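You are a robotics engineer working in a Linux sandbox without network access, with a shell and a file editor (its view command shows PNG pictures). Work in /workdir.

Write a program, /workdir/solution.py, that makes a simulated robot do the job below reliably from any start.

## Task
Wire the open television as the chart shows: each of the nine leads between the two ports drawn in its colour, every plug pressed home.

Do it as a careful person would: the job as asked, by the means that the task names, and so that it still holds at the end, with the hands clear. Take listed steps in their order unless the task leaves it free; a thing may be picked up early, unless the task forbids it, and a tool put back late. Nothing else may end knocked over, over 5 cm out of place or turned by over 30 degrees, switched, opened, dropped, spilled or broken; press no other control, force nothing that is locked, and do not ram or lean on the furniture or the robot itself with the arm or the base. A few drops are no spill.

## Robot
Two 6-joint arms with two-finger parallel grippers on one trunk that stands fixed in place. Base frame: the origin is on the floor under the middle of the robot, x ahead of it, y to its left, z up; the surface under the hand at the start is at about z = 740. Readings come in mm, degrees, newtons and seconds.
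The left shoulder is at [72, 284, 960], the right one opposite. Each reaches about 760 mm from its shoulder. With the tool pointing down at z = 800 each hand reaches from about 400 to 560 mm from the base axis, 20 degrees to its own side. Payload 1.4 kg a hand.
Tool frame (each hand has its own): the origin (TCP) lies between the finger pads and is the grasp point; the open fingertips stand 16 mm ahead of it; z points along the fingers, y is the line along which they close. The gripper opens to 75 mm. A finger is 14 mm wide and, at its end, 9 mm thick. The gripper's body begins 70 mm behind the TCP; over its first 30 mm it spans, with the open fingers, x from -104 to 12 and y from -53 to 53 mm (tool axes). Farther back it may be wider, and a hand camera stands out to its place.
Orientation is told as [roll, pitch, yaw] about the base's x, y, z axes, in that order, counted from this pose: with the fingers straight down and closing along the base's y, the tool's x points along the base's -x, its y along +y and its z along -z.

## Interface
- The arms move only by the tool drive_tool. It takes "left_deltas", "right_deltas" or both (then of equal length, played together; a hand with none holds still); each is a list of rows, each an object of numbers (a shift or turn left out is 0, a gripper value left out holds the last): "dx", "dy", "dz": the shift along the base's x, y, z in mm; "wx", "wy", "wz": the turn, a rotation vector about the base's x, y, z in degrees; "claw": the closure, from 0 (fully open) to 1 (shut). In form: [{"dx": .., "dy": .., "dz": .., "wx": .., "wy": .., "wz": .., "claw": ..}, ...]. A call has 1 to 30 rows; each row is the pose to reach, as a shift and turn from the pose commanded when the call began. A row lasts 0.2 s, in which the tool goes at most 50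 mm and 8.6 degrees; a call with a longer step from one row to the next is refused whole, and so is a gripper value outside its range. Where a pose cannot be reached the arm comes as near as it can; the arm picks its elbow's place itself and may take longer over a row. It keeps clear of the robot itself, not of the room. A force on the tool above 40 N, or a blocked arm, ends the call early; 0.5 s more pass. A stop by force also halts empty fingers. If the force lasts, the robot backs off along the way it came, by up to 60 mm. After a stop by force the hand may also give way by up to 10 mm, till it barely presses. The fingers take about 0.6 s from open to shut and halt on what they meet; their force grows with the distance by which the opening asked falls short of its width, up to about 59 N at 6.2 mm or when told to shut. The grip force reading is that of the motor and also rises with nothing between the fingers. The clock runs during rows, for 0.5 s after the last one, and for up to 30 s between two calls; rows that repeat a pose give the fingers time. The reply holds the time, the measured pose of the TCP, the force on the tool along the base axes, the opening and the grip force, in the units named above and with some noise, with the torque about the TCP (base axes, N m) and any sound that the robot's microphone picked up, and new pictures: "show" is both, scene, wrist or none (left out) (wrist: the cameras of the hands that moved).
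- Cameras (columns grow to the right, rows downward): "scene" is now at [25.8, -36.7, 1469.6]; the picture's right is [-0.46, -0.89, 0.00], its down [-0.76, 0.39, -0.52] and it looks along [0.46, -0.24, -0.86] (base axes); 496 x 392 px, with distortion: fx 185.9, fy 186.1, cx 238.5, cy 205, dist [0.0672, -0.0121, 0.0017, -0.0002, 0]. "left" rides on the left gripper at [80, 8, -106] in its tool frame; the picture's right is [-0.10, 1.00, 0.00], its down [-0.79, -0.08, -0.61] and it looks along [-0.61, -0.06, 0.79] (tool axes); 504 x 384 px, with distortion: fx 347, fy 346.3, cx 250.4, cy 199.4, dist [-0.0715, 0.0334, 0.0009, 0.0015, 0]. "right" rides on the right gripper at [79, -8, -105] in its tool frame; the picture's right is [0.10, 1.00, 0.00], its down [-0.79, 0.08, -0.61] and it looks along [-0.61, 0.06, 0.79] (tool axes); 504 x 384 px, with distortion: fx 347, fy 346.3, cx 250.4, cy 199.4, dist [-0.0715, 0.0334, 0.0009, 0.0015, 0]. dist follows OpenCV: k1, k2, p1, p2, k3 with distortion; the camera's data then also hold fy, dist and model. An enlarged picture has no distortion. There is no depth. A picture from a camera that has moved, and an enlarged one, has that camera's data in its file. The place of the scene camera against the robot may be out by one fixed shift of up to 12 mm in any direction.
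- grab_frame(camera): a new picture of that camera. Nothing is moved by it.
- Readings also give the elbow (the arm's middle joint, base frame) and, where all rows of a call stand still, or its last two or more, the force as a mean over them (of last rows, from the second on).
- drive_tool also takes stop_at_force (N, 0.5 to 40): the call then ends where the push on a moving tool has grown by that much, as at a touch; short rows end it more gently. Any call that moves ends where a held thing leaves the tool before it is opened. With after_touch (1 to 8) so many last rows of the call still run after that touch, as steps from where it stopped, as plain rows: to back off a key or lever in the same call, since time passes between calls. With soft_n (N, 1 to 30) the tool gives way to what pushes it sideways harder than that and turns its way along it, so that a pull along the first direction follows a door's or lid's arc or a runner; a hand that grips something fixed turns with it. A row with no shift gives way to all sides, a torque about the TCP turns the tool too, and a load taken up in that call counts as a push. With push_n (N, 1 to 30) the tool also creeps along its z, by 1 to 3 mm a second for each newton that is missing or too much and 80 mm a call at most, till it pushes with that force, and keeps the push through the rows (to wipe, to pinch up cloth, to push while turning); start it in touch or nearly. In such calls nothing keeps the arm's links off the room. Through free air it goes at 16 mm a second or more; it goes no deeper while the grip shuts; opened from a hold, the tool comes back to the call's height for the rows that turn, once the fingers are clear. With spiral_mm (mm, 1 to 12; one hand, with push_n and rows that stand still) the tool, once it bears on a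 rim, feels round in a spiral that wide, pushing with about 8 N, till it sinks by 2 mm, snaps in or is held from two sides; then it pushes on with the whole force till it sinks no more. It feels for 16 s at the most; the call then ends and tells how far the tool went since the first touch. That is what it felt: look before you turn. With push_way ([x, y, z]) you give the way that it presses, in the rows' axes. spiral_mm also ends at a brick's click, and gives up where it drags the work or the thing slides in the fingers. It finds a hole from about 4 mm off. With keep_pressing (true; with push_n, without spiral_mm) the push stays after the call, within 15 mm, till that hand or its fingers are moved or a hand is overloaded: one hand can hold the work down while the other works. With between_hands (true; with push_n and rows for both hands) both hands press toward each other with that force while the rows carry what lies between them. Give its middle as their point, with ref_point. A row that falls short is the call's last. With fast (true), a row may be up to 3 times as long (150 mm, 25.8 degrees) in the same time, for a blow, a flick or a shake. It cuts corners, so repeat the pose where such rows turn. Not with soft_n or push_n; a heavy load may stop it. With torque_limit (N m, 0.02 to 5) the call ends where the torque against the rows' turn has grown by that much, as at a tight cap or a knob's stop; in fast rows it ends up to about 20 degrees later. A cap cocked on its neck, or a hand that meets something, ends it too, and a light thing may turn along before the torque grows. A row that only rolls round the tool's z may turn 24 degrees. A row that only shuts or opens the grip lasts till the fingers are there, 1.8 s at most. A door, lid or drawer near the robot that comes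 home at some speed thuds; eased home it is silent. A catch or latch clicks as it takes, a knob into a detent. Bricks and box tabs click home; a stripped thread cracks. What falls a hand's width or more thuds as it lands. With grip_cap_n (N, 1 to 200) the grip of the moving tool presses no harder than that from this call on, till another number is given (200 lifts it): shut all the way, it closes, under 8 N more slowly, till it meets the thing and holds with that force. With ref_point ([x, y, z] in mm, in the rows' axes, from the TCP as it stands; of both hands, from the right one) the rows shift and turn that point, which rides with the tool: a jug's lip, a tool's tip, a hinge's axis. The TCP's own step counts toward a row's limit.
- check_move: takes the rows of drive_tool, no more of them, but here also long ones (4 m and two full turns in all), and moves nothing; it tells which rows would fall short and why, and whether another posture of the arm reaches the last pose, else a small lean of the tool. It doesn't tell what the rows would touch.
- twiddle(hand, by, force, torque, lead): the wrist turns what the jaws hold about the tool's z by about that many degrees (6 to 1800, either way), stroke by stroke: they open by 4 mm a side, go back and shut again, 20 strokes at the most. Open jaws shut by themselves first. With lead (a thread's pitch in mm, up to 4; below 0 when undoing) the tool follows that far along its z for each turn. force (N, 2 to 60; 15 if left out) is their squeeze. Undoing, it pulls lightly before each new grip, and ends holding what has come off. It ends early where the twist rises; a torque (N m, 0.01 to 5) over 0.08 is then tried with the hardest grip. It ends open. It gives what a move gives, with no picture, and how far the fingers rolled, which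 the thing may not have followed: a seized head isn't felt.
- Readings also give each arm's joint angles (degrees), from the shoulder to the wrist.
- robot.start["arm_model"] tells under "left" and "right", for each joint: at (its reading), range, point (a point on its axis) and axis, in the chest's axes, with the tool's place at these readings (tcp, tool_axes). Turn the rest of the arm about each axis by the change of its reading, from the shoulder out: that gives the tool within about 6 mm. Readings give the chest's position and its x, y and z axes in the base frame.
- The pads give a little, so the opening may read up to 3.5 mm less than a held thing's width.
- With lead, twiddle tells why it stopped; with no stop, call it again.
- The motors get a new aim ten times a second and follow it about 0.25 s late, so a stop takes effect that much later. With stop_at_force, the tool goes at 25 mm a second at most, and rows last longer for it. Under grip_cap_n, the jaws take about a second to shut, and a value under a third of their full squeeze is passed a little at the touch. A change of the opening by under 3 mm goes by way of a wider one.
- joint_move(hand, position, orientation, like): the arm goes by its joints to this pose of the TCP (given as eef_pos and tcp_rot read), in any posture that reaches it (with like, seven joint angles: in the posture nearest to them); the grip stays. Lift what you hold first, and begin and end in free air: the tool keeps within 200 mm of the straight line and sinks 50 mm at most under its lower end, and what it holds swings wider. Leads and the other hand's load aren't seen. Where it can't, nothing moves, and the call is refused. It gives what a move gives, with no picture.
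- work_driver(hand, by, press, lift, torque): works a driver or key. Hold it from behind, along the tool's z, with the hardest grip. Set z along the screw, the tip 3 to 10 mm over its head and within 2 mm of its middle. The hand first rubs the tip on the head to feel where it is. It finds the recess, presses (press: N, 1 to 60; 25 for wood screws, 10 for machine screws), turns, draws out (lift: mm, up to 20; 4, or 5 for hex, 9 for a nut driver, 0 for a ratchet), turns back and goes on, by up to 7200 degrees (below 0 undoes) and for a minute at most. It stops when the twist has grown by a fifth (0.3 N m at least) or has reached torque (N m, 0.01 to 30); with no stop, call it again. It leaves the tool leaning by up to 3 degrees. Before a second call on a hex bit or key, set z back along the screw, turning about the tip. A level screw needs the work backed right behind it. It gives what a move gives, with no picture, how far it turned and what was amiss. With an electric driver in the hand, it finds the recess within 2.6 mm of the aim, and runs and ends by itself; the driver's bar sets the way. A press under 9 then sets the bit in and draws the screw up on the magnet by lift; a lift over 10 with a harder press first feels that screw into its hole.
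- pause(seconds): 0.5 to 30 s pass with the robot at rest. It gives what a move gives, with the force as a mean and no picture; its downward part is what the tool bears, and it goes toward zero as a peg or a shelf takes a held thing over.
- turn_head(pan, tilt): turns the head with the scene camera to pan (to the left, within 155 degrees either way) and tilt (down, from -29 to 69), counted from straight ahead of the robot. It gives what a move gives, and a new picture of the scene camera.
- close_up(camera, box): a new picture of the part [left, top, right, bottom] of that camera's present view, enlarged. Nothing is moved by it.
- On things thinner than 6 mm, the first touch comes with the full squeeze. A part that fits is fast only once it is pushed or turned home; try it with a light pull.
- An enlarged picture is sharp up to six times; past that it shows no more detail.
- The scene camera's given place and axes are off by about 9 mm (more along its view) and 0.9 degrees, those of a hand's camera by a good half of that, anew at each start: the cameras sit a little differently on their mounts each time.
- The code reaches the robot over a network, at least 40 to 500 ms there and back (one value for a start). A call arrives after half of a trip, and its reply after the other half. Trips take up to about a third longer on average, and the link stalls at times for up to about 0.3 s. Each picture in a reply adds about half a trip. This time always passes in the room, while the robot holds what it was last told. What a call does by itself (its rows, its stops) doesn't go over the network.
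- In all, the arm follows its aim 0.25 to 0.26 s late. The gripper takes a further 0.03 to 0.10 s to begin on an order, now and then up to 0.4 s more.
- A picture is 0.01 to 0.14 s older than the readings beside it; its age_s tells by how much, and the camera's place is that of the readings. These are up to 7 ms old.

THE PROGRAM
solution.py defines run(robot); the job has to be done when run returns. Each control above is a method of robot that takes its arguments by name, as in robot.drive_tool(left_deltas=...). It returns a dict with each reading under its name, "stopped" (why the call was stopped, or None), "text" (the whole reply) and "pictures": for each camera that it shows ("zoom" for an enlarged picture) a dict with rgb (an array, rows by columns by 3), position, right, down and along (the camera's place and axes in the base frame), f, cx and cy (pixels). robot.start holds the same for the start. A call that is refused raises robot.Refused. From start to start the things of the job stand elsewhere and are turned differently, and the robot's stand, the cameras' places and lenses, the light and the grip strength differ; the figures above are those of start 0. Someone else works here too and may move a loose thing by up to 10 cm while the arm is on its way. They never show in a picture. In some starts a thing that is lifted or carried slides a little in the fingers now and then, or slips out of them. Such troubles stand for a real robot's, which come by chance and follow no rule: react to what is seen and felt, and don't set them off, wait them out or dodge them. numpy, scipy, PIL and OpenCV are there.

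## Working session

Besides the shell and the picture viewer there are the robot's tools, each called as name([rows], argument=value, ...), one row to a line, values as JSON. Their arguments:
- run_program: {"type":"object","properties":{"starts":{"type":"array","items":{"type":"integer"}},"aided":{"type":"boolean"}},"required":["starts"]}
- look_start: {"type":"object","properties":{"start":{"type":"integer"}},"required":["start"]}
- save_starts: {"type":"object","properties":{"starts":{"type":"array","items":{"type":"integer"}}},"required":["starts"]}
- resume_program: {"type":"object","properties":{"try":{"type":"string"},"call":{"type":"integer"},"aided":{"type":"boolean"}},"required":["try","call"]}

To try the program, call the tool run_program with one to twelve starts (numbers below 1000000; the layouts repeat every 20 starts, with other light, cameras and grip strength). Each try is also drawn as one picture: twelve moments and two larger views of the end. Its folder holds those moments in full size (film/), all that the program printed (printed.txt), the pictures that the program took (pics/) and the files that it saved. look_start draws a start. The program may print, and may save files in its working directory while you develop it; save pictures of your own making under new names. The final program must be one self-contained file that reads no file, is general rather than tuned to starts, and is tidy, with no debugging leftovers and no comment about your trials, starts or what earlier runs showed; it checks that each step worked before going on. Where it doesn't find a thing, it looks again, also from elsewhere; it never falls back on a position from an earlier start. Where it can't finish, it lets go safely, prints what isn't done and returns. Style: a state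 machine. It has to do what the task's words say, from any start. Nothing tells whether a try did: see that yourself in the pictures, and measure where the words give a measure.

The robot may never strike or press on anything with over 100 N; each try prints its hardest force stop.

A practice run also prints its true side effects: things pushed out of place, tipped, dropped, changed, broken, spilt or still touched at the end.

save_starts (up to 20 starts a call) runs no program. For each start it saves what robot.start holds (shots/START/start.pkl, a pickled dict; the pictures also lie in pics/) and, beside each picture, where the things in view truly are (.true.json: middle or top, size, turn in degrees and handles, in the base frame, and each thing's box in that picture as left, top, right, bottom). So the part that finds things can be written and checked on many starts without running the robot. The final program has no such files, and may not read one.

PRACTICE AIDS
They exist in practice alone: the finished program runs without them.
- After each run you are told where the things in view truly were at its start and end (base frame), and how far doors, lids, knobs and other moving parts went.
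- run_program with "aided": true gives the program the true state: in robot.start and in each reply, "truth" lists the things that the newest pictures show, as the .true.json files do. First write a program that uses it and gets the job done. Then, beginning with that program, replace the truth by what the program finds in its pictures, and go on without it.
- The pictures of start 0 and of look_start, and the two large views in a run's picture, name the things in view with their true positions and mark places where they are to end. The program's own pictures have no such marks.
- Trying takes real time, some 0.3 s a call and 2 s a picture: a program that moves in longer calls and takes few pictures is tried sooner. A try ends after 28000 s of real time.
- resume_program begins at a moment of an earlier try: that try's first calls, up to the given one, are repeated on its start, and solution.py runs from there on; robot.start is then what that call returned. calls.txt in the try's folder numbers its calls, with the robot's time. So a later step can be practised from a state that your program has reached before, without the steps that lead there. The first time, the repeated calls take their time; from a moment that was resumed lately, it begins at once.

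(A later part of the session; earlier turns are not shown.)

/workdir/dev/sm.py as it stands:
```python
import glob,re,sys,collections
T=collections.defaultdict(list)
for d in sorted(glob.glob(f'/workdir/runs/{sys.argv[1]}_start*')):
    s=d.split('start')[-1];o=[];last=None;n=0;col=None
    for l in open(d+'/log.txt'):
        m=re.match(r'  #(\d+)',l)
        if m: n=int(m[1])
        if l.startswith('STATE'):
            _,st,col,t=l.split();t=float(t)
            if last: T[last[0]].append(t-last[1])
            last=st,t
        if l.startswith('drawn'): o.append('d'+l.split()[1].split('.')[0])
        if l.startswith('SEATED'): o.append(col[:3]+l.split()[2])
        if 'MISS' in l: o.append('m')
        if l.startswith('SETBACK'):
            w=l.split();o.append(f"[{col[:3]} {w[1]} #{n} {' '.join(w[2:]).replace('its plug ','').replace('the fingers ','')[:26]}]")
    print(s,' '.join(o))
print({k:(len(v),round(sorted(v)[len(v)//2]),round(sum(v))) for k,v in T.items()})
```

run_program(starts=[409,438,400,402,403,404,405,429,437,411,412,413], aided=true)

```text
start 409: the program ran to its end; ended at 301 s after 143 calls; force stops 0; side effects: tw brown a is still touched; tw brown b is still touched; tw brown lead is still touched; picture: runs/062_start409/film.png
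truly, at the start (base frame, mm): yellow lead middle [338.0, -165.0, 746.0]; yellow plug middle [225.0, -165.0, 748.0], turned -90.0 degrees; yellow plug middle [451.0, -165.0, 748.0], turned -90.0 degrees; blue lead middle [338.0, -200.0, 746.0]; blue plug middle [225.0, -200.0, 748.0], turned -90.0 degrees; blue plug middle [451.0, -200.0, 748.0], turned -90.0 degrees; brown lead middle [338.0, -235.0, 746.0]; brown plug middle [225.0, -235.0, 748.0], turned -90.0 degrees; brown plug middle [451.0, -235.0, 748.0], turned -90.0 degrees; green lead middle [338.0, -270.0, 746.0]; green plug middle [225.0, -270.0, 748.0], turned -90.0 degrees; green plug middle [451.0, -270.0, 748.0], turned -90.0 degrees; white lead middle [338.0, -305.0, 746.0]; white plug middle [225.0, -305.0, 748.0], turned -90.0 degrees; white plug middle [451.0, -305.0, 748.0], turned -90.0 degrees; pink lead middle [338.0, -340.0, 746.0]
truly, at the end (base frame, mm): yellow lead middle [338.0, -165.0, 746.0]; yellow plug middle [225.0, -165.0, 748.0], turned -90.0 degrees; blue lead middle [338.0, -200.0, 746.0]; blue plug middle [225.0, -200.0, 748.0], turned -90.0 degrees; brown lead middle [238.0, 220.0, 823.0]; brown plug middle [206.0, 269.0, 794.0], turned -89.0 degrees; brown plug middle [268.0, 125.0, 846.0], turned -144.0 degrees; green lead middle [338.0, -270.0, 746.0]; green plug middle [225.0, -270.0, 748.0], turned -90.0 degrees; white plug middle [225.0, -305.0, 748.0], turned -90.0 degrees; open television middle [308.0, 102.0, 766.0], turned -88.0 degrees; lead tray middle [338.0, -306.0, 744.0], turned -90.0 degrees
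time cap

start 438: the program ran to its end; ended at 251 s after 119 calls; force stops 0; side effects: tw brown b is still touched; picture: runs/062_start438/film.png
truly, at the start (base frame, mm): yellow lead middle [347.0, -130.0, 746.0]; yellow plug middle [234.0, -123.0, 748.0], turned -94.0 degrees; yellow plug middle [460.0, -138.0, 748.0], turned -94.0 degrees; blue lead middle [345.0, -165.0, 746.0]; blue plug middle [232.0, -158.0, 748.0], turned -94.0 degrees; blue plug middle [458.0, -173.0, 748.0], turned -94.0 degrees; brown lead middle [342.0, -200.0, 746.0]; brown plug middle [230.0, -192.0, 748.0], turned -94.0 degrees; brown plug middle [455.0, -208.0, 748.0], turned -94.0 degrees; green lead middle [340.0, -235.0, 746.0]; green plug middle [227.0, -227.0, 748.0], turned -94.0 degrees; green plug middle [453.0, -243.0, 748.0], turned -94.0 degrees; white lead middle [338.0, -270.0, 746.0]; white plug middle [225.0, -262.0, 748.0], turned -94.0 degrees; white plug middle [450.0, -278.0, 748.0], turned -94.0 degrees; pink lead middle [335.0, -305.0, 746.0]
truly, at the end (base frame, mm): yellow plug middle [234.0, -123.0, 748.0], turned -94.0 degrees; blue plug middle [232.0, -157.0, 748.0], turned -94.0 degrees; brown lead middle [276.0, 279.0, 825.0]; brown plug middle [226.0, 332.0, 794.0], turned -86.0 degrees; brown plug middle [331.0, 191.0, 835.0], turned -141.0 degrees; green plug middle [227.0, -227.0, 748.0], turned -94.0 degrees; white plug middle [451.0, -277.0, 748.0], turned -94.0 degrees; pink lead middle [335.0, -305.0, 746.0]; pink plug middle [448.0, -312.0, 748.0], turned -94.0 degrees; purple lead middle [333.0, -340.0, 746.0]; purple plug middle [446.0, -347.0, 748.0], turned -94.0 degrees; red lead middle [331.0, -375.0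, 746.0]; red plug middle [443.0, -382.0, 748.0], turned -94.0 degrees; orange lead middle [328.0, -409.0, 746.0]; orange plug middle [216.0, -402.0, 748.0], turned -94.0 degrees; orange plug middle [441.0, -417.0, 748.0], turned -94.0 degrees

start 400: the program ran to its end; ended at 303 s after 155 calls; force stops 0; side effects: tw pink a is still touched; tw pink b is still touched; tw pink lead is still touched; picture: runs/062_start400/film.png
truly, at the start (base frame, mm): yellow lead middle [388.0, -165.0, 746.0]; yellow plug middle [275.0, -165.0, 748.0], turned -90.0 degrees; yellow plug middle [501.0, -165.0, 748.0], turned -90.0 degrees; blue lead middle [388.0, -200.0, 746.0]; blue plug middle [275.0, -200.0, 748.0], turned -90.0 degrees; blue plug middle [501.0, -200.0, 748.0], turned -90.0 degrees; brown lead middle [388.0, -235.0, 746.0]; brown plug middle [275.0, -235.0, 748.0], turned -90.0 degrees; brown plug middle [501.0, -235.0, 748.0], turned -90.0 degrees; green lead middle [388.0, -270.0, 746.0]; green plug middle [275.0, -270.0, 748.0], turned -90.0 degrees; white lead middle [388.0, -305.0, 746.0]; white plug middle [275.0, -305.0, 748.0], turned -90.0 degrees; white plug middle [501.0, -305.0, 748.0], turned -90.0 degrees; pink lead middle [388.0, -340.0, 746.0]; pink plug middle [275.0, -340.0, 748.0], turned -90.0 degrees
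truly, at the end (base frame, mm): yellow lead middle [388.0, -165.0, 746.0]; yellow plug middle [275.0, -165.0, 748.0], turned -90.0 degrees; blue lead middle [388.0, -200.0, 746.0]; blue plug middle [275.0, -200.0, 748.0], turned -90.0 degrees; brown lead middle [388.0, -235.0, 746.0]; brown plug middle [275.0, -235.0, 748.0], turned -90.0 degrees; pink lead middle [428.0, 207.0, 831.0]; pink plug middle [418.0, 266.0, 798.0], turned -90.0 degrees; pink plug middle [429.0, 104.0, 844.0], turned -158.0 degrees; purple lead middle [388.0, -375.0, 746.0]; red lead middle [388.0, -410.0, 746.0]; red plug middle [275.0, -410.0, 748.0], turned -90.0 degrees; orange lead middle [388.0, -445.0, 746.0]; orange plug middle [275.0, -445.0, 748.0], turned -90.0 degrees; open television middle [356.0, 98.0, 766.0], turned -89.0 degrees; wiring chart middle [696.0, -186.0, 873.0], turned -90.0 degrees
time cap

start 402: the program ran to its end; ended at 282 s after 125 calls; force stops 0; side effects: tw red b is still touched; picture: runs/062_start402/film.png
truly, at the start (base frame, mm): yellow lead middle [391.0, -218.0, 746.0]; yellow plug middle [278.0, -211.0, 748.0], turned -94.0 degrees; yellow plug middle [504.0, -226.0, 748.0], turned -94.0 degrees; blue lead middle [389.0, -253.0, 746.0]; blue plug middle [276.0, -245.0, 748.0], turned -94.0 degrees; blue plug middle [502.0, -261.0, 748.0], turned -94.0 degrees; brown lead middle [386.0, -288.0, 746.0]; brown plug middle [274.0, -280.0, 748.0], turned -94.0 degrees; brown plug middle [499.0, -296.0, 748.0], turned -94.0 degrees; green lead middle [384.0, -323.0, 746.0]; green plug middle [271.0, -315.0, 748.0], turned -94.0 degrees; green plug middle [497.0, -330.0, 748.0], turned -94.0 degrees; white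 lead middle [382.0, -358.0, 746.0]; white plug middle [269.0, -350.0, 748.0], turned -94.0 degrees; white plug middle [494.0, -365.0, 748.0], turned -94.0 degrees; pink lead middle [379.0, -393.0, 746.0]
truly, at the end (base frame, mm): yellow lead middle [391.0, -218.0, 746.0]; yellow plug middle [278.0, -211.0, 748.0], turned -94.0 degrees; yellow plug middle [504.0, -226.0, 748.0], turned -94.0 degrees; blue lead middle [389.0, -253.0, 746.0]; blue plug middle [276.0, -245.0, 748.0], turned -94.0 degrees; blue plug middle [501.0, -261.0, 748.0], turned -94.0 degrees; brown lead middle [386.0, -288.0, 746.0]; brown plug middle [274.0, -280.0, 748.0], turned -94.0 degrees; brown plug middle [499.0, -295.0, 748.0], turned -94.0 degrees; green lead middle [384.0, -323.0, 746.0]; green plug middle [271.0, -315.0, 748.0], turned -94.0 degrees; green plug middle [497.0, -330.0, 748.0], turned -94.0 degrees; white lead middle [382.0, -358.0, 746.0]; white plug middle [269.0, -350.0, 748.0], turned -94.0 degrees; white plug middle [494.0, -365.0, 748.0], turned -94.0 degrees; pink lead middle [379.0, -393.0, 746.0]

start 403: the program ran to its end; ended at 301 s after 119 calls; force stops 0; side effects: tw white a is still touched; tw white b is still touched; tw white lead is still touched; picture: runs/062_start403/film.png
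truly, at the start (base frame, mm): yellow lead middle [382.0, -165.0, 746.0]; yellow plug middle [269.0, -174.0, 748.0], turned -86.0 degrees; yellow plug middle [494.0, -157.0, 748.0], turned -86.0 degrees; blue lead middle [384.0, -200.0, 746.0]; blue plug middle [272.0, -209.0, 748.0], turned -86.0 degrees; blue plug middle [497.0, -192.0, 748.0], turned -86.0 degrees; brown lead middle [387.0, -235.0, 746.0]; brown plug middle [274.0, -244.0, 748.0], turned -86.0 degrees; green lead middle [390.0, -270.0, 746.0]; green plug middle [277.0, -279.0, 748.0], turned -86.0 degrees; green plug middle [502.0, -261.0, 748.0], turned -86.0 degrees; white lead middle [392.0, -305.0, 746.0]; white plug middle [280.0, -313.0, 748.0], turned -86.0 degrees; white plug middle [505.0, -296.0, 748.0], turned -86.0 degrees; pink lead middle [395.0, -340.0, 746.0]; pink plug middle [282.0, -348.0, 748.0], turned -86.0 degrees
truly, at the end (base frame, mm): yellow lead middle [382.0, -166.0, 746.0]; yellow plug middle [269.0, -174.0, 748.0], turned -86.0 degrees; blue lead middle [384.0, -200.0, 746.0]; blue plug middle [272.0, -209.0, 748.0], turned -86.0 degrees; blue plug middle [497.0, -192.0, 748.0], turned -86.0 degrees; brown lead middle [387.0, -235.0, 746.0]; brown plug middle [274.0, -244.0, 748.0], turned -86.0 degrees; green lead middle [390.0, -270.0, 746.0]; green plug middle [277.0, -279.0, 748.0], turned -86.0 degrees; white lead middle [428.0, 153.0, 834.0]; white plug middle [390.0, 206.0, 799.0], turned -91.0 degrees; white plug middle [445.0, 53.0, 839.0], turned -161.0 degrees; open television middle [368.0, 148.0, 766.0], turned -91.0 degrees; wiring chart middle [722.0, -172.0, 873.0], turned -83.0 degrees; lead tray middle [392.0, -306.0, 744.0], turned -86.0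 degrees
time cap

start 404: the program ran to its end; ended at 300 s after 142 calls; force stops 0; side effects: tw green b is still touched; picture: runs/062_start404/film.png
truly, at the start (base frame, mm): yellow lead middle [350.0, -215.0, 746.0]; yellow plug middle [237.0, -212.0, 748.0], turned -92.0 degrees; yellow plug middle [463.0, -218.0, 748.0], turned -92.0 degrees; blue lead middle [349.0, -250.0, 746.0]; blue plug middle [236.0, -247.0, 748.0], turned -92.0 degrees; blue plug middle [462.0, -253.0, 748.0], turned -92.0 degrees; brown lead middle [348.0, -285.0, 746.0]; brown plug middle [235.0, -282.0, 748.0], turned -92.0 degrees; brown plug middle [461.0, -288.0, 748.0], turned -92.0 degrees; green lead middle [347.0, -320.0, 746.0]; green plug middle [234.0, -317.0, 748.0], turned -92.0 degrees; green plug middle [460.0, -323.0, 748.0], turned -92.0 degrees; white lead middle [346.0, -355.0, 746.0]; white plug middle [233.0, -352.0, 748.0], turned -92.0 degrees; white plug middle [459.0, -358.0, 748.0], turned -92.0 degrees; pink lead middle [345.0, -390.0, 746.0]
truly, at the end (base frame, mm): yellow lead middle [349.0, -214.0, 746.0]; yellow plug middle [236.0, -212.0, 748.0], turned -91.0 degrees; yellow plug middle [462.0, -217.0, 748.0], turned -92.0 degrees; blue lead middle [349.0, -248.0, 746.0]; blue plug middle [236.0, -246.0, 748.0], turned -91.0 degrees; blue plug middle [462.0, -252.0, 748.0], turned -92.0 degrees; brown lead middle [348.0, -283.0, 746.0]; brown plug middle [235.0, -281.0, 748.0], turned -91.0 degrees; brown plug middle [461.0, -287.0, 748.0], turned -92.0 degrees; green lead middle [272.0, -98.0, 834.0]; green plug middle [233.0, -44.0, 792.0], turned -90.0 degrees; green plug middle [295.0, -199.0, 848.0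], turned -160.0 degrees; white lead middle [347.0, -353.0, 746.0]; white plug middle [234.0, -351.0, 748.0], turned -91.0 degrees; pink lead middle [346.0, -389.0, 746.0]; pink plug middle [233.0, -387.0, 748.0], turned -91.0 degrees

start 405: the program ran to its end; ended at 268 s after 120 calls; force stops 0; side effects: tw blue b is still touched; picture: runs/062_start405/film.png
truly, at the start (base frame, mm): yellow lead middle [407.0, -176.0, 746.0]; yellow plug middle [294.0, -169.0, 748.0], turned -93.0 degrees; blue lead middle [405.0, -211.0, 746.0]; blue plug middle [292.0, -204.0, 748.0], turned -93.0 degrees; blue plug middle [518.0, -217.0, 748.0], turned -93.0 degrees; brown lead middle [403.0, -246.0, 746.0]; brown plug middle [290.0, -239.0, 748.0], turned -93.0 degrees; brown plug middle [516.0, -252.0, 748.0], turned -93.0 degrees; green lead middle [401.0, -281.0, 746.0]; green plug middle [288.0, -274.0, 748.0], turned -93.0 degrees; green plug middle [514.0, -287.0, 748.0], turned -93.0 degrees; white lead middle [399.0, -316.0, 746.0]; white plug middle [286.0, -309.0, 748.0], turned -93.0 degrees; white plug middle [512.0, -322.0, 748.0], turned -93.0 degrees; pink lead middle [397.0, -350.0, 746.0]; pink plug middle [284.0, -344.0, 748.0], turned -93.0 degrees
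truly, at the end (base frame, mm): yellow lead middle [407.0, -176.0, 746.0]; yellow plug middle [520.0, -182.0, 748.0], turned -93.0 degrees; blue lead middle [476.0, 28.0, 837.0]; blue plug middle [451.0, 86.0, 792.0], turned -82.0 degrees; blue plug middle [482.0, -75.0, 841.0], turned -168.0 degrees; brown lead middle [403.0, -246.0, 746.0]; brown plug middle [290.0, -239.0, 748.0], turned -93.0 degrees; brown plug middle [516.0, -252.0, 748.0], turned -93.0 degrees; green lead middle [401.0, -281.0, 746.0]; green plug middle [288.0, -274.0, 748.0], turned -93.0 degrees; white lead middle [399.0, -316.0, 746.0]; white plug middle [286.0, -309.0, 748.0], turned -93.0 degrees; white plug middle [512.0, -322.0, 748.0], turned -93.0 degrees; pink lead middle [397.0, -350.0, 746.0]; pink plug middle [284.0, -344.0, 748.0], turned -93.0 degrees; purple lead middle [395.0, -385.0, 746.0]

start 429: the program ran to its end; ended at 304 s after 145 calls; force stops 0; side effects: tw brown b is still touched; picture: runs/062_start429/film.png
truly, at the start (base frame, mm): yellow lead middle [338.0, -165.0, 746.0]; yellow plug middle [225.0, -165.0, 748.0], turned -90.0 degrees; yellow plug middle [451.0, -165.0, 748.0], turned -90.0 degrees; blue lead middle [338.0, -200.0, 746.0]; blue plug middle [225.0, -200.0, 748.0], turned -90.0 degrees; blue plug middle [451.0, -200.0, 748.0], turned -90.0 degrees; brown lead middle [338.0, -235.0, 746.0]; brown plug middle [225.0, -235.0, 748.0], turned -90.0 degrees; brown plug middle [451.0, -235.0, 748.0], turned -90.0 degrees; green lead middle [338.0, -270.0, 746.0]; green plug middle [225.0, -270.0, 748.0], turned -90.0 degrees; green plug middle [451.0, -270.0, 748.0], turned -90.0 degrees; white lead middle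 [338.0, -305.0, 746.0]; white plug middle [225.0, -305.0, 748.0], turned -90.0 degrees; white plug middle [451.0, -305.0, 748.0], turned -90.0 degrees; pink lead middle [338.0, -340.0, 746.0]
truly, at the end (base frame, mm): yellow lead middle [338.0, -165.0, 746.0]; yellow plug middle [225.0, -165.0, 748.0], turned -90.0 degrees; yellow plug middle [451.0, -165.0, 748.0], turned -90.0 degrees; blue lead middle [338.0, -200.0, 746.0]; blue plug middle [225.0, -200.0, 748.0], turned -90.0 degrees; blue plug middle [451.0, -200.0, 748.0], turned -90.0 degrees; brown lead middle [284.0, -137.0, 826.0]; brown plug middle [285.0, -105.0, 774.0], turned -169.0 degrees; brown plug middle [288.0, -230.0, 858.0], turned -177.0 degrees; green lead middle [338.0, -270.0, 746.0]; green plug middle [225.0, -270.0, 748.0], turned -90.0 degrees; green plug middle [451.0, -270.0, 748.0], turned -90.0 degrees; white lead middle [338.0, -305.0, 746.0]; white plug middle [225.0, -305.0, 748.0], turned -90.0 degrees; white plug middle [451.0, -305.0, 748.0], turned -90.0 degrees; pink lead middle [338.0, -340.0, 746.0]
time cap

start 437: the program ran to its end; ended at 256 s after 126 calls; force stops 0; side effects: tw brown b is still touched; picture: runs/062_start437/film.png
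truly, at the start (base frame, mm): yellow lead middle [334.0, -169.0, 746.0]; yellow plug middle [221.0, -174.0, 748.0], turned -87.0 degrees; blue lead middle [336.0, -204.0, 746.0]; blue plug middle [223.0, -209.0, 748.0], turned -87.0 degrees; blue plug middle [449.0, -199.0, 748.0], turned -87.0 degrees; brown lead middle [337.0, -239.0, 746.0]; brown plug middle [224.0, -244.0, 748.0], turned -87.0 degrees; brown plug middle [450.0, -234.0, 748.0], turned -87.0 degrees; green lead middle [339.0, -274.0, 746.0]; green plug middle [226.0, -279.0, 748.0], turned -87.0 degrees; green plug middle [452.0, -269.0, 748.0], turned -87.0 degrees; white lead middle [340.0, -309.0, 746.0]; white plug middle [227.0, -314.0, 748.0], turned -87.0 degrees; white plug middle [453.0, -304.0, 748.0], turned -87.0 degrees; pink lead middle [342.0, -344.0, 746.0]; pink plug middle [229.0, -349.0, 748.0], turned -87.0 degrees
truly, at the end (base frame, mm): yellow lead middle [334.0, -169.0, 746.0]; yellow plug middle [221.0, -174.0, 748.0], turned -87.0 degrees; blue plug middle [223.0, -209.0, 748.0], turned -87.0 degrees; brown lead middle [287.0, 242.0, 833.0]; brown plug middle [232.0, 279.0, 793.0], turned -85.0 degrees; brown plug middle [336.0, 157.0, 841.0], turned -140.0 degrees; purple lead middle [343.0, -379.0, 746.0]; purple plug middle [456.0, -374.0, 748.0], turned -87.0 degrees; red lead middle [345.0, -414.0, 746.0]; red plug middle [232.0, -419.0, 748.0], turned -87.0 degrees; orange lead middle [346.0, -449.0, 746.0]; orange plug middle [233.0, -454.0, 748.0], turned -87.0 degrees; orange plug middle [459.0, -444.0, 748.0], turned -87.0 degrees; open television middle [350.0, 120.0, 766.0], turned -85.0 degrees; wiring chart middle [680.0, -141.0, 873.0], turned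 -89.0 degrees

start 411: the program ran to its end; ended at 300 s after 149 calls; force stops 0; side effects: tw pink b is still touched; picture: runs/062_start411/film.png
truly, at the start (base frame, mm): yellow lead middle [401.0, -225.0, 746.0]; yellow plug middle [289.0, -212.0, 748.0], turned -97.0 degrees; yellow plug middle [513.0, -239.0, 748.0], turned -97.0 degrees; blue lead middle [397.0, -260.0, 746.0]; blue plug middle [284.0, -246.0, 748.0], turned -97.0 degrees; blue plug middle [509.0, -274.0, 748.0], turned -97.0 degrees; brown lead middle [392.0, -295.0, 746.0]; brown plug middle [280.0, -281.0, 748.0], turned -97.0 degrees; brown plug middle [505.0, -308.0, 748.0], turned -97.0 degrees; green lead middle [388.0, -329.0, 746.0]; green plug middle [276.0, -316.0, 748.0], turned -97.0 degrees; green plug middle [500.0, -343.0, 748.0], turned -97.0 degrees; white lead middle [384.0, -364.0, 746.0]; white plug middle [272.0, -351.0, 748.0], turned -97.0 degrees; white plug middle [496.0, -378.0, 748.0], turned -97.0 degrees; pink lead middle [380.0, -399.0, 746.0]
truly, at the end (base frame, mm): yellow lead middle [401.0, -225.0, 746.0]; yellow plug middle [289.0, -212.0, 748.0], turned -97.0 degrees; yellow plug middle [513.0, -239.0, 748.0], turned -97.0 degrees; blue lead middle [397.0, -260.0, 746.0]; blue plug middle [284.0, -246.0, 748.0], turned -97.0 degrees; blue plug middle [509.0, -274.0, 748.0], turned -97.0 degrees; brown lead middle [392.0, -295.0, 746.0]; brown plug middle [280.0, -281.0, 748.0], turned -97.0 degrees; brown plug middle [505.0, -308.0, 748.0], turned -97.0 degrees; green lead middle [388.0, -329.0, 746.0]; green plug middle [276.0, -316.0, 748.0], turned -97.0 degrees; green plug middle [500.0, -343.0, 748.0],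 turned -97.0 degrees; white lead middle [384.0, -364.0, 746.0]; white plug middle [272.0, -351.0, 748.0], turned -97.0 degrees; white plug middle [496.0, -378.0, 748.0], turned -97.0 degrees; pink lead middle [394.0, -136.0, 955.0]
time cap

start 412: the program ran to its end; ended at 301 s after 144 calls; force stops 0; side effects: sk brush tipped; sk blower tipped; sk blower was pushed out of place; sk brush was pushed out of place; tw tray is still touched; picture: runs/062_start412/film.png
truly, at the start (base frame, mm): yellow lead middle [393.0, -123.0, 746.0]; yellow plug middle [281.0, -117.0, 748.0], turned -93.0 degrees; yellow plug middle [506.0, -130.0, 748.0], turned -93.0 degrees; blue lead middle [391.0, -158.0, 746.0]; blue plug middle [278.0, -151.0, 748.0], turned -93.0 degrees; blue plug middle [504.0, -165.0, 748.0], turned -93.0 degrees; brown lead middle [389.0, -193.0, 746.0]; brown plug middle [276.0, -186.0, 748.0], turned -93.0 degrees; brown plug middle [502.0, -200.0, 748.0], turned -93.0 degrees; green lead middle [387.0, -228.0, 746.0]; green plug middle [274.0, -221.0, 748.0], turned -93.0 degrees; green plug middle [500.0, -235.0, 748.0], turned -93.0 degrees; white lead middle [385.0, -263.0, 746.0]; white plug middle [272.0, -256.0, 748.0], turned -93.0 degrees; white plug middle [498.0, -270.0, 748.0], turned -93.0 degrees; pink lead middle [383.0, -298.0, 746.0]
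truly, at the end (base frame, mm): yellow lead middle [377.0, -121.0, 746.0]; yellow plug middle [266.0, -101.0, 748.0], turned -101.0 degrees; yellow plug middle [489.0, -139.0, 748.0], turned -99.0 degrees; blue lead middle [371.0, -155.0, 746.0]; blue plug middle [259.0, -135.0, 748.0], turned -102.0 degrees; blue plug middle [483.0, -171.0, 748.0], turned -96.0 degrees; brown lead middle [365.0, -190.0, 746.0]; brown plug middle [254.0, -170.0, 748.0], turned -102.0 degrees; brown plug middle [477.0, -205.0, 748.0], turned -96.0 degrees; green lead middle [359.0, -225.0, 746.0]; green plug middle [248.0, -205.0, 748.0], turned -102.0 degrees; green plug middle [471.0, -240.0, 748.0], turned -96.0 degrees; white lead middle [353.0, -260.0, 746.0]; white plug middle [242.0, -239.0, 748.0], turned -102.0 degrees; white plug middle [465.0, -275.0, 748.0], turned -96.0 degrees; pink lead middle [347.0, -294.0, 746.0]
time cap

start 413: the program ran to its end; ended at 292 s after 135 calls; force stops 0; side effects: tw yellow b is still touched; picture: runs/062_start413/film.png
truly, at the start (base frame, mm): yellow lead middle [340.0, -167.0, 746.0]; yellow plug middle [227.0, -167.0, 748.0], turned -90.0 degrees; yellow plug middle [453.0, -168.0, 748.0], turned -90.0 degrees; blue lead middle [340.0, -202.0, 746.0]; blue plug middle [227.0, -202.0, 748.0], turned -90.0 degrees; blue plug middle [453.0, -203.0, 748.0], turned -90.0 degrees; brown lead middle [340.0, -237.0, 746.0]; brown plug middle [227.0, -237.0, 748.0], turned -90.0 degrees; brown plug middle [453.0, -238.0, 748.0], turned -90.0 degrees; green lead middle [340.0, -272.0, 746.0]; green plug middle [227.0, -272.0, 748.0], turned -90.0 degrees; green plug middle [453.0, -273.0, 748.0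], turned -90.0 degrees; white lead middle [340.0, -307.0, 746.0]; white plug middle [227.0, -307.0, 748.0], turned -90.0 degrees; white plug middle [453.0, -308.0, 748.0], turned -90.0 degrees; pink lead middle [340.0, -342.0, 746.0]
truly, at the end (base frame, mm): yellow lead middle [243.0, 33.0, 834.0]; yellow plug middle [216.0, 94.0, 792.0], turned -99.0 degrees; yellow plug middle [249.0, -69.0, 847.0], turned -169.0 degrees; blue lead middle [340.0, -204.0, 746.0]; blue plug middle [227.0, -204.0, 748.0], turned -90.0 degrees; blue plug middle [453.0, -205.0, 748.0], turned -90.0 degrees; brown lead middle [339.0, -239.0, 746.0]; brown plug middle [226.0, -238.0, 748.0], turned -90.0 degrees; brown plug middle [452.0, -239.0, 748.0], turned -90.0 degrees; green lead middle [339.0, -274.0, 746.0]; green plug middle [226.0, -274.0, 748.0], turned -90.0 degrees; green plug middle [452.0, -275.0, 748.0], turned -90.0 degrees; white lead middle [339.0, -309.0, 746.0]; white plug middle [226.0, -309.0, 748.0], turned -90.0 degrees; pink lead middle [339.0, -344.0, 746.0]; pink plug middle [226.0, -344.0, 748.0], turned -90.0 degrees
```

```bash
cd /workdir/dev; python sm.py 062; for s in 409 438 400 402 403 404 405 429 437 411 413; do echo "== $s"; sed -n '/STATE retake/,$p' ../runs/062_start$s/log.txt | grep "close\|held\|SETBACK\|MISS\|STATE [crs]\|back\|wrong" | head -9 | sed 's/\[ */[/g; s/ *\]/]/g' | tr -s ' ' | cut -c1-135; done
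```

```text
400 d0 [pin insert #70 forced] [pin retake #85 missed its plug] m
402 d0 [red insert #70 forced] m red2
403 d0 [whi insert #69 forced] m m
404 d0 [gre insert #74 forced] m m gre0
405 d0 [blu insert #68 forced] m blu13
409 d0 [bro insert #71 forced] [bro insert #96 didn't go in] m
411 d0 [pin insert #74 forced] [pin retake #84 isn't where it should be] [pin take #111 isn't where it should be] [pin take #138 isn't where it should be]
412 d0 [red pick #27 missed its tongue] [red pick #51 missed its tongue] [red pick #74 missed its tongue] [red pick #97 missed its tongue] [red pick #120 missed its tongue] [red pick #144 missed its tongue]
413 d0 [yel insert #76 forced] m yel1
429 d0 [bro insert #79 forced] [bro retake #91 a pose was out of reach] [bro take #123 doesn't stand upright]
437 d0 [bro insert #87 forced] bro3
438 d0 [bro insert #80 forced] bro3
{'survey': (12, 10, 119), 'check_reach': (12, 0, 0), 'draw_tray': (12, 3, 34), 'choose': (17, 16, 226), 'find': (17, 2, 40), 'pick': (16, 35, 560), 'stand': (16, 18, 305), 'take': (15, 35, 510), 'carry': (21, 12, 233), 'insert': (18, 44, 787), 'recover': (23, 0, 46), 'retake': (12, 31, 358), 'resume': (6, 9, 55)}
== 409
STATE retake brown 168.1
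 truth back [([275.0, -68.0, 784.0], -168.0, 30), ([287.0, -217.0, 860.0], -178.0, 59)]
 close 82 [68.6 -57.9 -17.7] tilt 29.88 hd -38.99 moved [2.3 1.3 2.8 -15.4 -1. -11.] sh 0.53 true 46
 close 84 [66.8 -53.5 -17.7] tilt 28.3 hd -37.26 moved [4.3 0.4 -2.1 -0.1 1.8 -7.4] sh 0.62 true 53
STATE carry brown 197.9
 held 90 a -18.02 grip [3.9 -1.4 11.4] moved [-1.8 -1.4 -0.1] sh 0.45 tilt 23.73 true 45
 held 90 a 4.87 grip [-0.3 0.6 7.8] moved [1.8 2. -3.5] sh 0.5 tilt 13.49 true 45
 held 98 a -22.0 grip [2. 1. 10.3] moved [-3.4 2.4 -0.4] sh 0.46 tilt 5.09 true 23
 held 98 a -26.05 grip [2.6 0.4 10.6] moved [-0.6 -0.6 -0.] sh 0.84 tilt 8.94 true 23
== 438
STATE retake brown 180.4
 truth back [([312.0, -10.0, 783.0], -167.0, 20), ([335.0, -150.0, 870.0], -177.0, 60)]
 close 91 [63.8 -65.3 -17.7] tilt 24.17 hd -61.62 moved [3.5 1.4 -0.5 -6.9 -1. -16.4] sh 0.66 true 27
 close 94 [62.8 -64.1 -17.7] tilt 23.04 hd -64.76 moved [1.4 -0.4 -0.6 1.5 0.9 21.] sh 0.27 true 40
STATE carry brown 211.6
 held 100 a -2.49 grip [-2.8 -0.8 12.2] moved [0.2 -0.9 -1.] sh 0.57 tilt 17.73 true 40
 held 108 a 1.87 grip [-3.5 -0.8 11.6] moved [0.6 -0. -0.6] sh 0.69 tilt 9.76 true 16
 held 111 a 1.93 grip [-3.5 1.1 11.6] moved [0. 2. 0.] sh 0.7 tilt 5.24 true 21
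== 400
STATE retake pink 160.4
 truth back []
 close 81 [72.4 -70.1 -17.7] tilt 25.29 hd -28.93 moved [-14.9 4.3 2.4 -12.7 -22.6 -43.8] sh 0.79 true None
 close 83 [71.3 -68.4 -17.7] tilt 25.51 hd -26.18 moved [1.7 0.6 -0.8 -1.2 -0.1 -5.6] sh 0.08 true None
SETBACK retake the fingers missed its plug
STATE recover pink 189.6
STATE resume pink 193.0
STATE stand pink 202.2
 held 100 a -94.61 grip [19.1 0.2 13.] moved [-0.5 -0. -0.2] sh 0.97 tilt 74.81 true None
== 402
STATE retake red 181.5
 truth back []
 close 81 [70.6 -63.6 -17.7] tilt 17.18 hd -48.54 moved [-1.3 1.6 0.9 -6.7 -14.4 -20.4] sh 0.69 true None
 close 84 [71. -65.3 -17.7] tilt 16.83 hd -52.44 moved [-1.6 -0.4 0.5 1.2 0.2 -6.4] sh 0.53 true None
STATE carry red 213.3
 held 90 a 14.54 grip [-1.4 0.3 14.3] moved [0.4 0.3 0.8] sh 0.48 tilt 17.74 true None
 held 90 a 3.59 grip [-0.7 0.2 14.5] moved [-2.8 -0.1 0.1] sh 0.53 tilt 28.47 true None
 held 97 a 16.59 grip [-1.4 0. 14.3] moved [0.6 -0.3 -0.] sh 0.46 tilt 2.02 true None
 held 97 a -0.27 grip [-0.3 0.1 15.7] moved [-4.5 0.2 0.9] sh 0.68 tilt 14.86 true None
== 403
STATE retake white 201.8
 truth back [([327.0, 8.0, 792.0], -159.0, 16), ([340.0, -145.0, 862.0], 179.0, 58)]
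 close 79 [60.7 -24.9 -11.2] tilt 17.39 hd -77.65 moved [6.7 -5.5 -1.6 2.6 4.3 -19.1] sh 0.49 true 32
 close 81 [59.6 -22.2 -11.2] tilt 14.8 hd -78.6 moved [2.6 0.8 -0.8 -1.4 2.2 -20.4] sh 0.27 true 33
STATE carry white 231.0
 held 87 a 15.95 grip [1.3 0.1 12.6] moved [-0.2 -0. 0.5] sh 0.41 tilt 19.78 true 33
 held 87 a -0.13 grip [2.3 -0.2 13.7] moved [-4.3 -0.3 0.6] sh 0.73 tilt 34.81 true 33
 held 94 a 12.91 grip [2.7 0.1 13.6] moved [0.1 0. 1.3] sh 0.5 tilt 2.88 true 14
 held 94 a 4.02 grip [1.9 0.1 12.8] moved [-3.3 -0. -1.2] sh 0.61 tilt 11.75 true 14
== 404
STATE retake green 182.7
 truth back [([302.0, -104.0, 784.0], -170.0, 15), ([318.0, -264.0, 864.0], -179.0, 59)]
 close 84 [72.6 -62.2 -17.7] tilt 25.57 hd -29.52 moved [-1. 4.9 0.4 -15.2 -17.4 -16.2] sh 0.69 true 30
 close 87 [71.9 -60.7 -17.7] tilt 26.1 hd -27.04 moved [1.6 0.1 -0.6 -1.2 0.2 -0.9] sh 0.37 true 33
STATE carry green 210.9
 held 93 a 0.07 grip [2.3 0.1 12.4] moved [-2.1 0. 0.5] sh 0.69 tilt 33.41 true 34
 held 100 a -3.52 grip [2.5 0.3 13.] moved [-0.9 0.2 0.5] sh 0.55 tilt 3.96 true 0
 held 100 a -3.36 grip [2.1 0.2 13.6] moved [-0.3 -0. 0.7] sh 0.58 tilt 3.8 true 0
 held 103 a -3.47 grip [2.5 0.3 13.] moved [0. 0. 0.] sh 0.78 tilt 0.43 true 4
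== 405
STATE retake blue 172.6
 truth back [([363.0, -43.0, 783.0], -159.0, 2), ([395.0, -205.0, 861.0], -174.0, 59)]
 close 79 [65.3 -64.2 -17.7] tilt 15.57 hd -59.9 moved [-6.4 0.5 2.2 -0.1 -13.3 -30.6] sh 0.72 true 18
 close 82 [67.2 -70.8 -17.7] tilt 16.41 hd -87.89 moved [-5.9 -3.1 1.8 7.4 2.2 8.2] sh 0.5 true 16
STATE carry blue 205.3
 held 88 a 20.18 grip [-2.2 0.2 9.6] moved [-0.7 0.2 -2.6] sh 0.8 tilt 13.3 true 12
 held 95 a 20.36 grip [-2.1 0.2 9.4] moved [0.2 -0. -0.1] sh 0.83 tilt 0.45 true 2
 held 98 a 20.37 grip [-2.1 0.2 9.4] moved [0. 0. -0.] sh 0.66 tilt 0.15 true 2
 MISS touched -2.24 now [-1. 0.1 -2.]
== 429
STATE retake brown 186.9
 truth back [([272.0, -72.0, 783.0], -177.0, 44), ([285.0, -208.0, 857.0], -179.0, 62)]
 close 90 [60.7 -47. -17.7] tilt 15.33 hd -158.48 moved [13.4 -0. -2.1 4.9 19.4 -8.6] sh 0.54 true 78
 wrong 26.26
SETBACK retake a pose was out of reach
STATE recover brown 212.6
STATE resume brown 215.4
STATE stand brown 224.7
 held 105 a -90.56 grip [17.8 0.3 12.4] moved [0. 0. 0.1] sh 0.9 tilt 72.53 true 73
== 437
STATE retake brown 186.3
 truth back [([325.0, -61.0, 786.0], -162.0, 19), ([344.0, -205.0, 861.0], -175.0, 59)]
 close 97 [63. -56.7 -17.7] tilt 18.2 hd -59.41 moved [8.4 1. 0.4 -4.4 -1.2 -6.3] sh 0.75 true 35
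 wrong 7.2
 close 99 [63.6 -56.1 -17.7] tilt 18.21 hd -57.26 moved [0.3 0.8 -0.1 -0.7 0.1 -3.7] sh 0.56 true 35
 close 101 [63.3 -57.2 -17.7] tilt 17.43 hd -65.73 moved [-0.8 -0.8 0.2 2.6 0.7 -4.6] sh 0.46 true 33
 close 103 [64.8 -61.9 -17.7] tilt 18.03 hd -84.18 moved [-4.6 -0.9 1.5 5.6 0.5 3.1] sh 0.29 true 32
STATE carry brown 219.9
 held 109 a -6.69 grip [-2.9 0.1 10.6] moved [-3.2 0.1 -1.5] sh 0.56 tilt 17.52 true 21
== 411
STATE retake pink 172.9
 truth back []
 close 85 [76.3 -61.4 -17.7] tilt 18.51 hd -138.14 moved [-5.1 6.5 5.4 15.8 -9. 36.9] sh 0.36 true None
SETBACK retake its plug isn't where it should be
STATE recover pink 193.3
STATE resume pink 198.8
STATE stand pink 207.9
 held 100 a -95.72 grip [18.5 0.2 12.5] moved [-0.9 -0. -0.3] sh 0.95 tilt 74.44 true None
 close 112 [84.1 -91.2 -17.7] tilt 22.9 hd -73.55 moved [-24.9 14.1 4.1 -3.5 -13.3 -26.5] sh 0.29 true None
== 413
STATE retake yellow 188.1
 truth back [([264.0, -52.0, 784.0], -174.0, 20), ([266.0, -202.0, 865.0], 177.0, 53)]
 close 87 [64.9 -58. -17.7] tilt 20.74 hd -53.35 moved [3.5 1.2 0.3 -4.4 -9. -22.6] sh 0.86 true 31
 wrong 0.0
 close 89 [64.2 -58. -17.7] tilt 18.47 hd -64.51 moved [0.3 -0.6 -0.1 3.6 2.5 0.1] sh 0.6 true 31
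 close 91 [64.4 -59.1 -17.7] tilt 18.8 hd -65.35 moved [-1. -0.5 0.3 0.3 -0.3 -5.4] sh 0.52 true 31
 close 93 [63.4 -58.1 -17.7] tilt 17.28 hd -93.25 moved [1.4 -0.2 -0.4 6.8 5.4 0.5] sh 0.63 true 29
STATE carry yellow 223.2
 held 99 a 3.44 grip [-0.5 0.2 12.] moved [-1.4 0.2 -0.] sh 0.54 tilt 17.65 true 22
```

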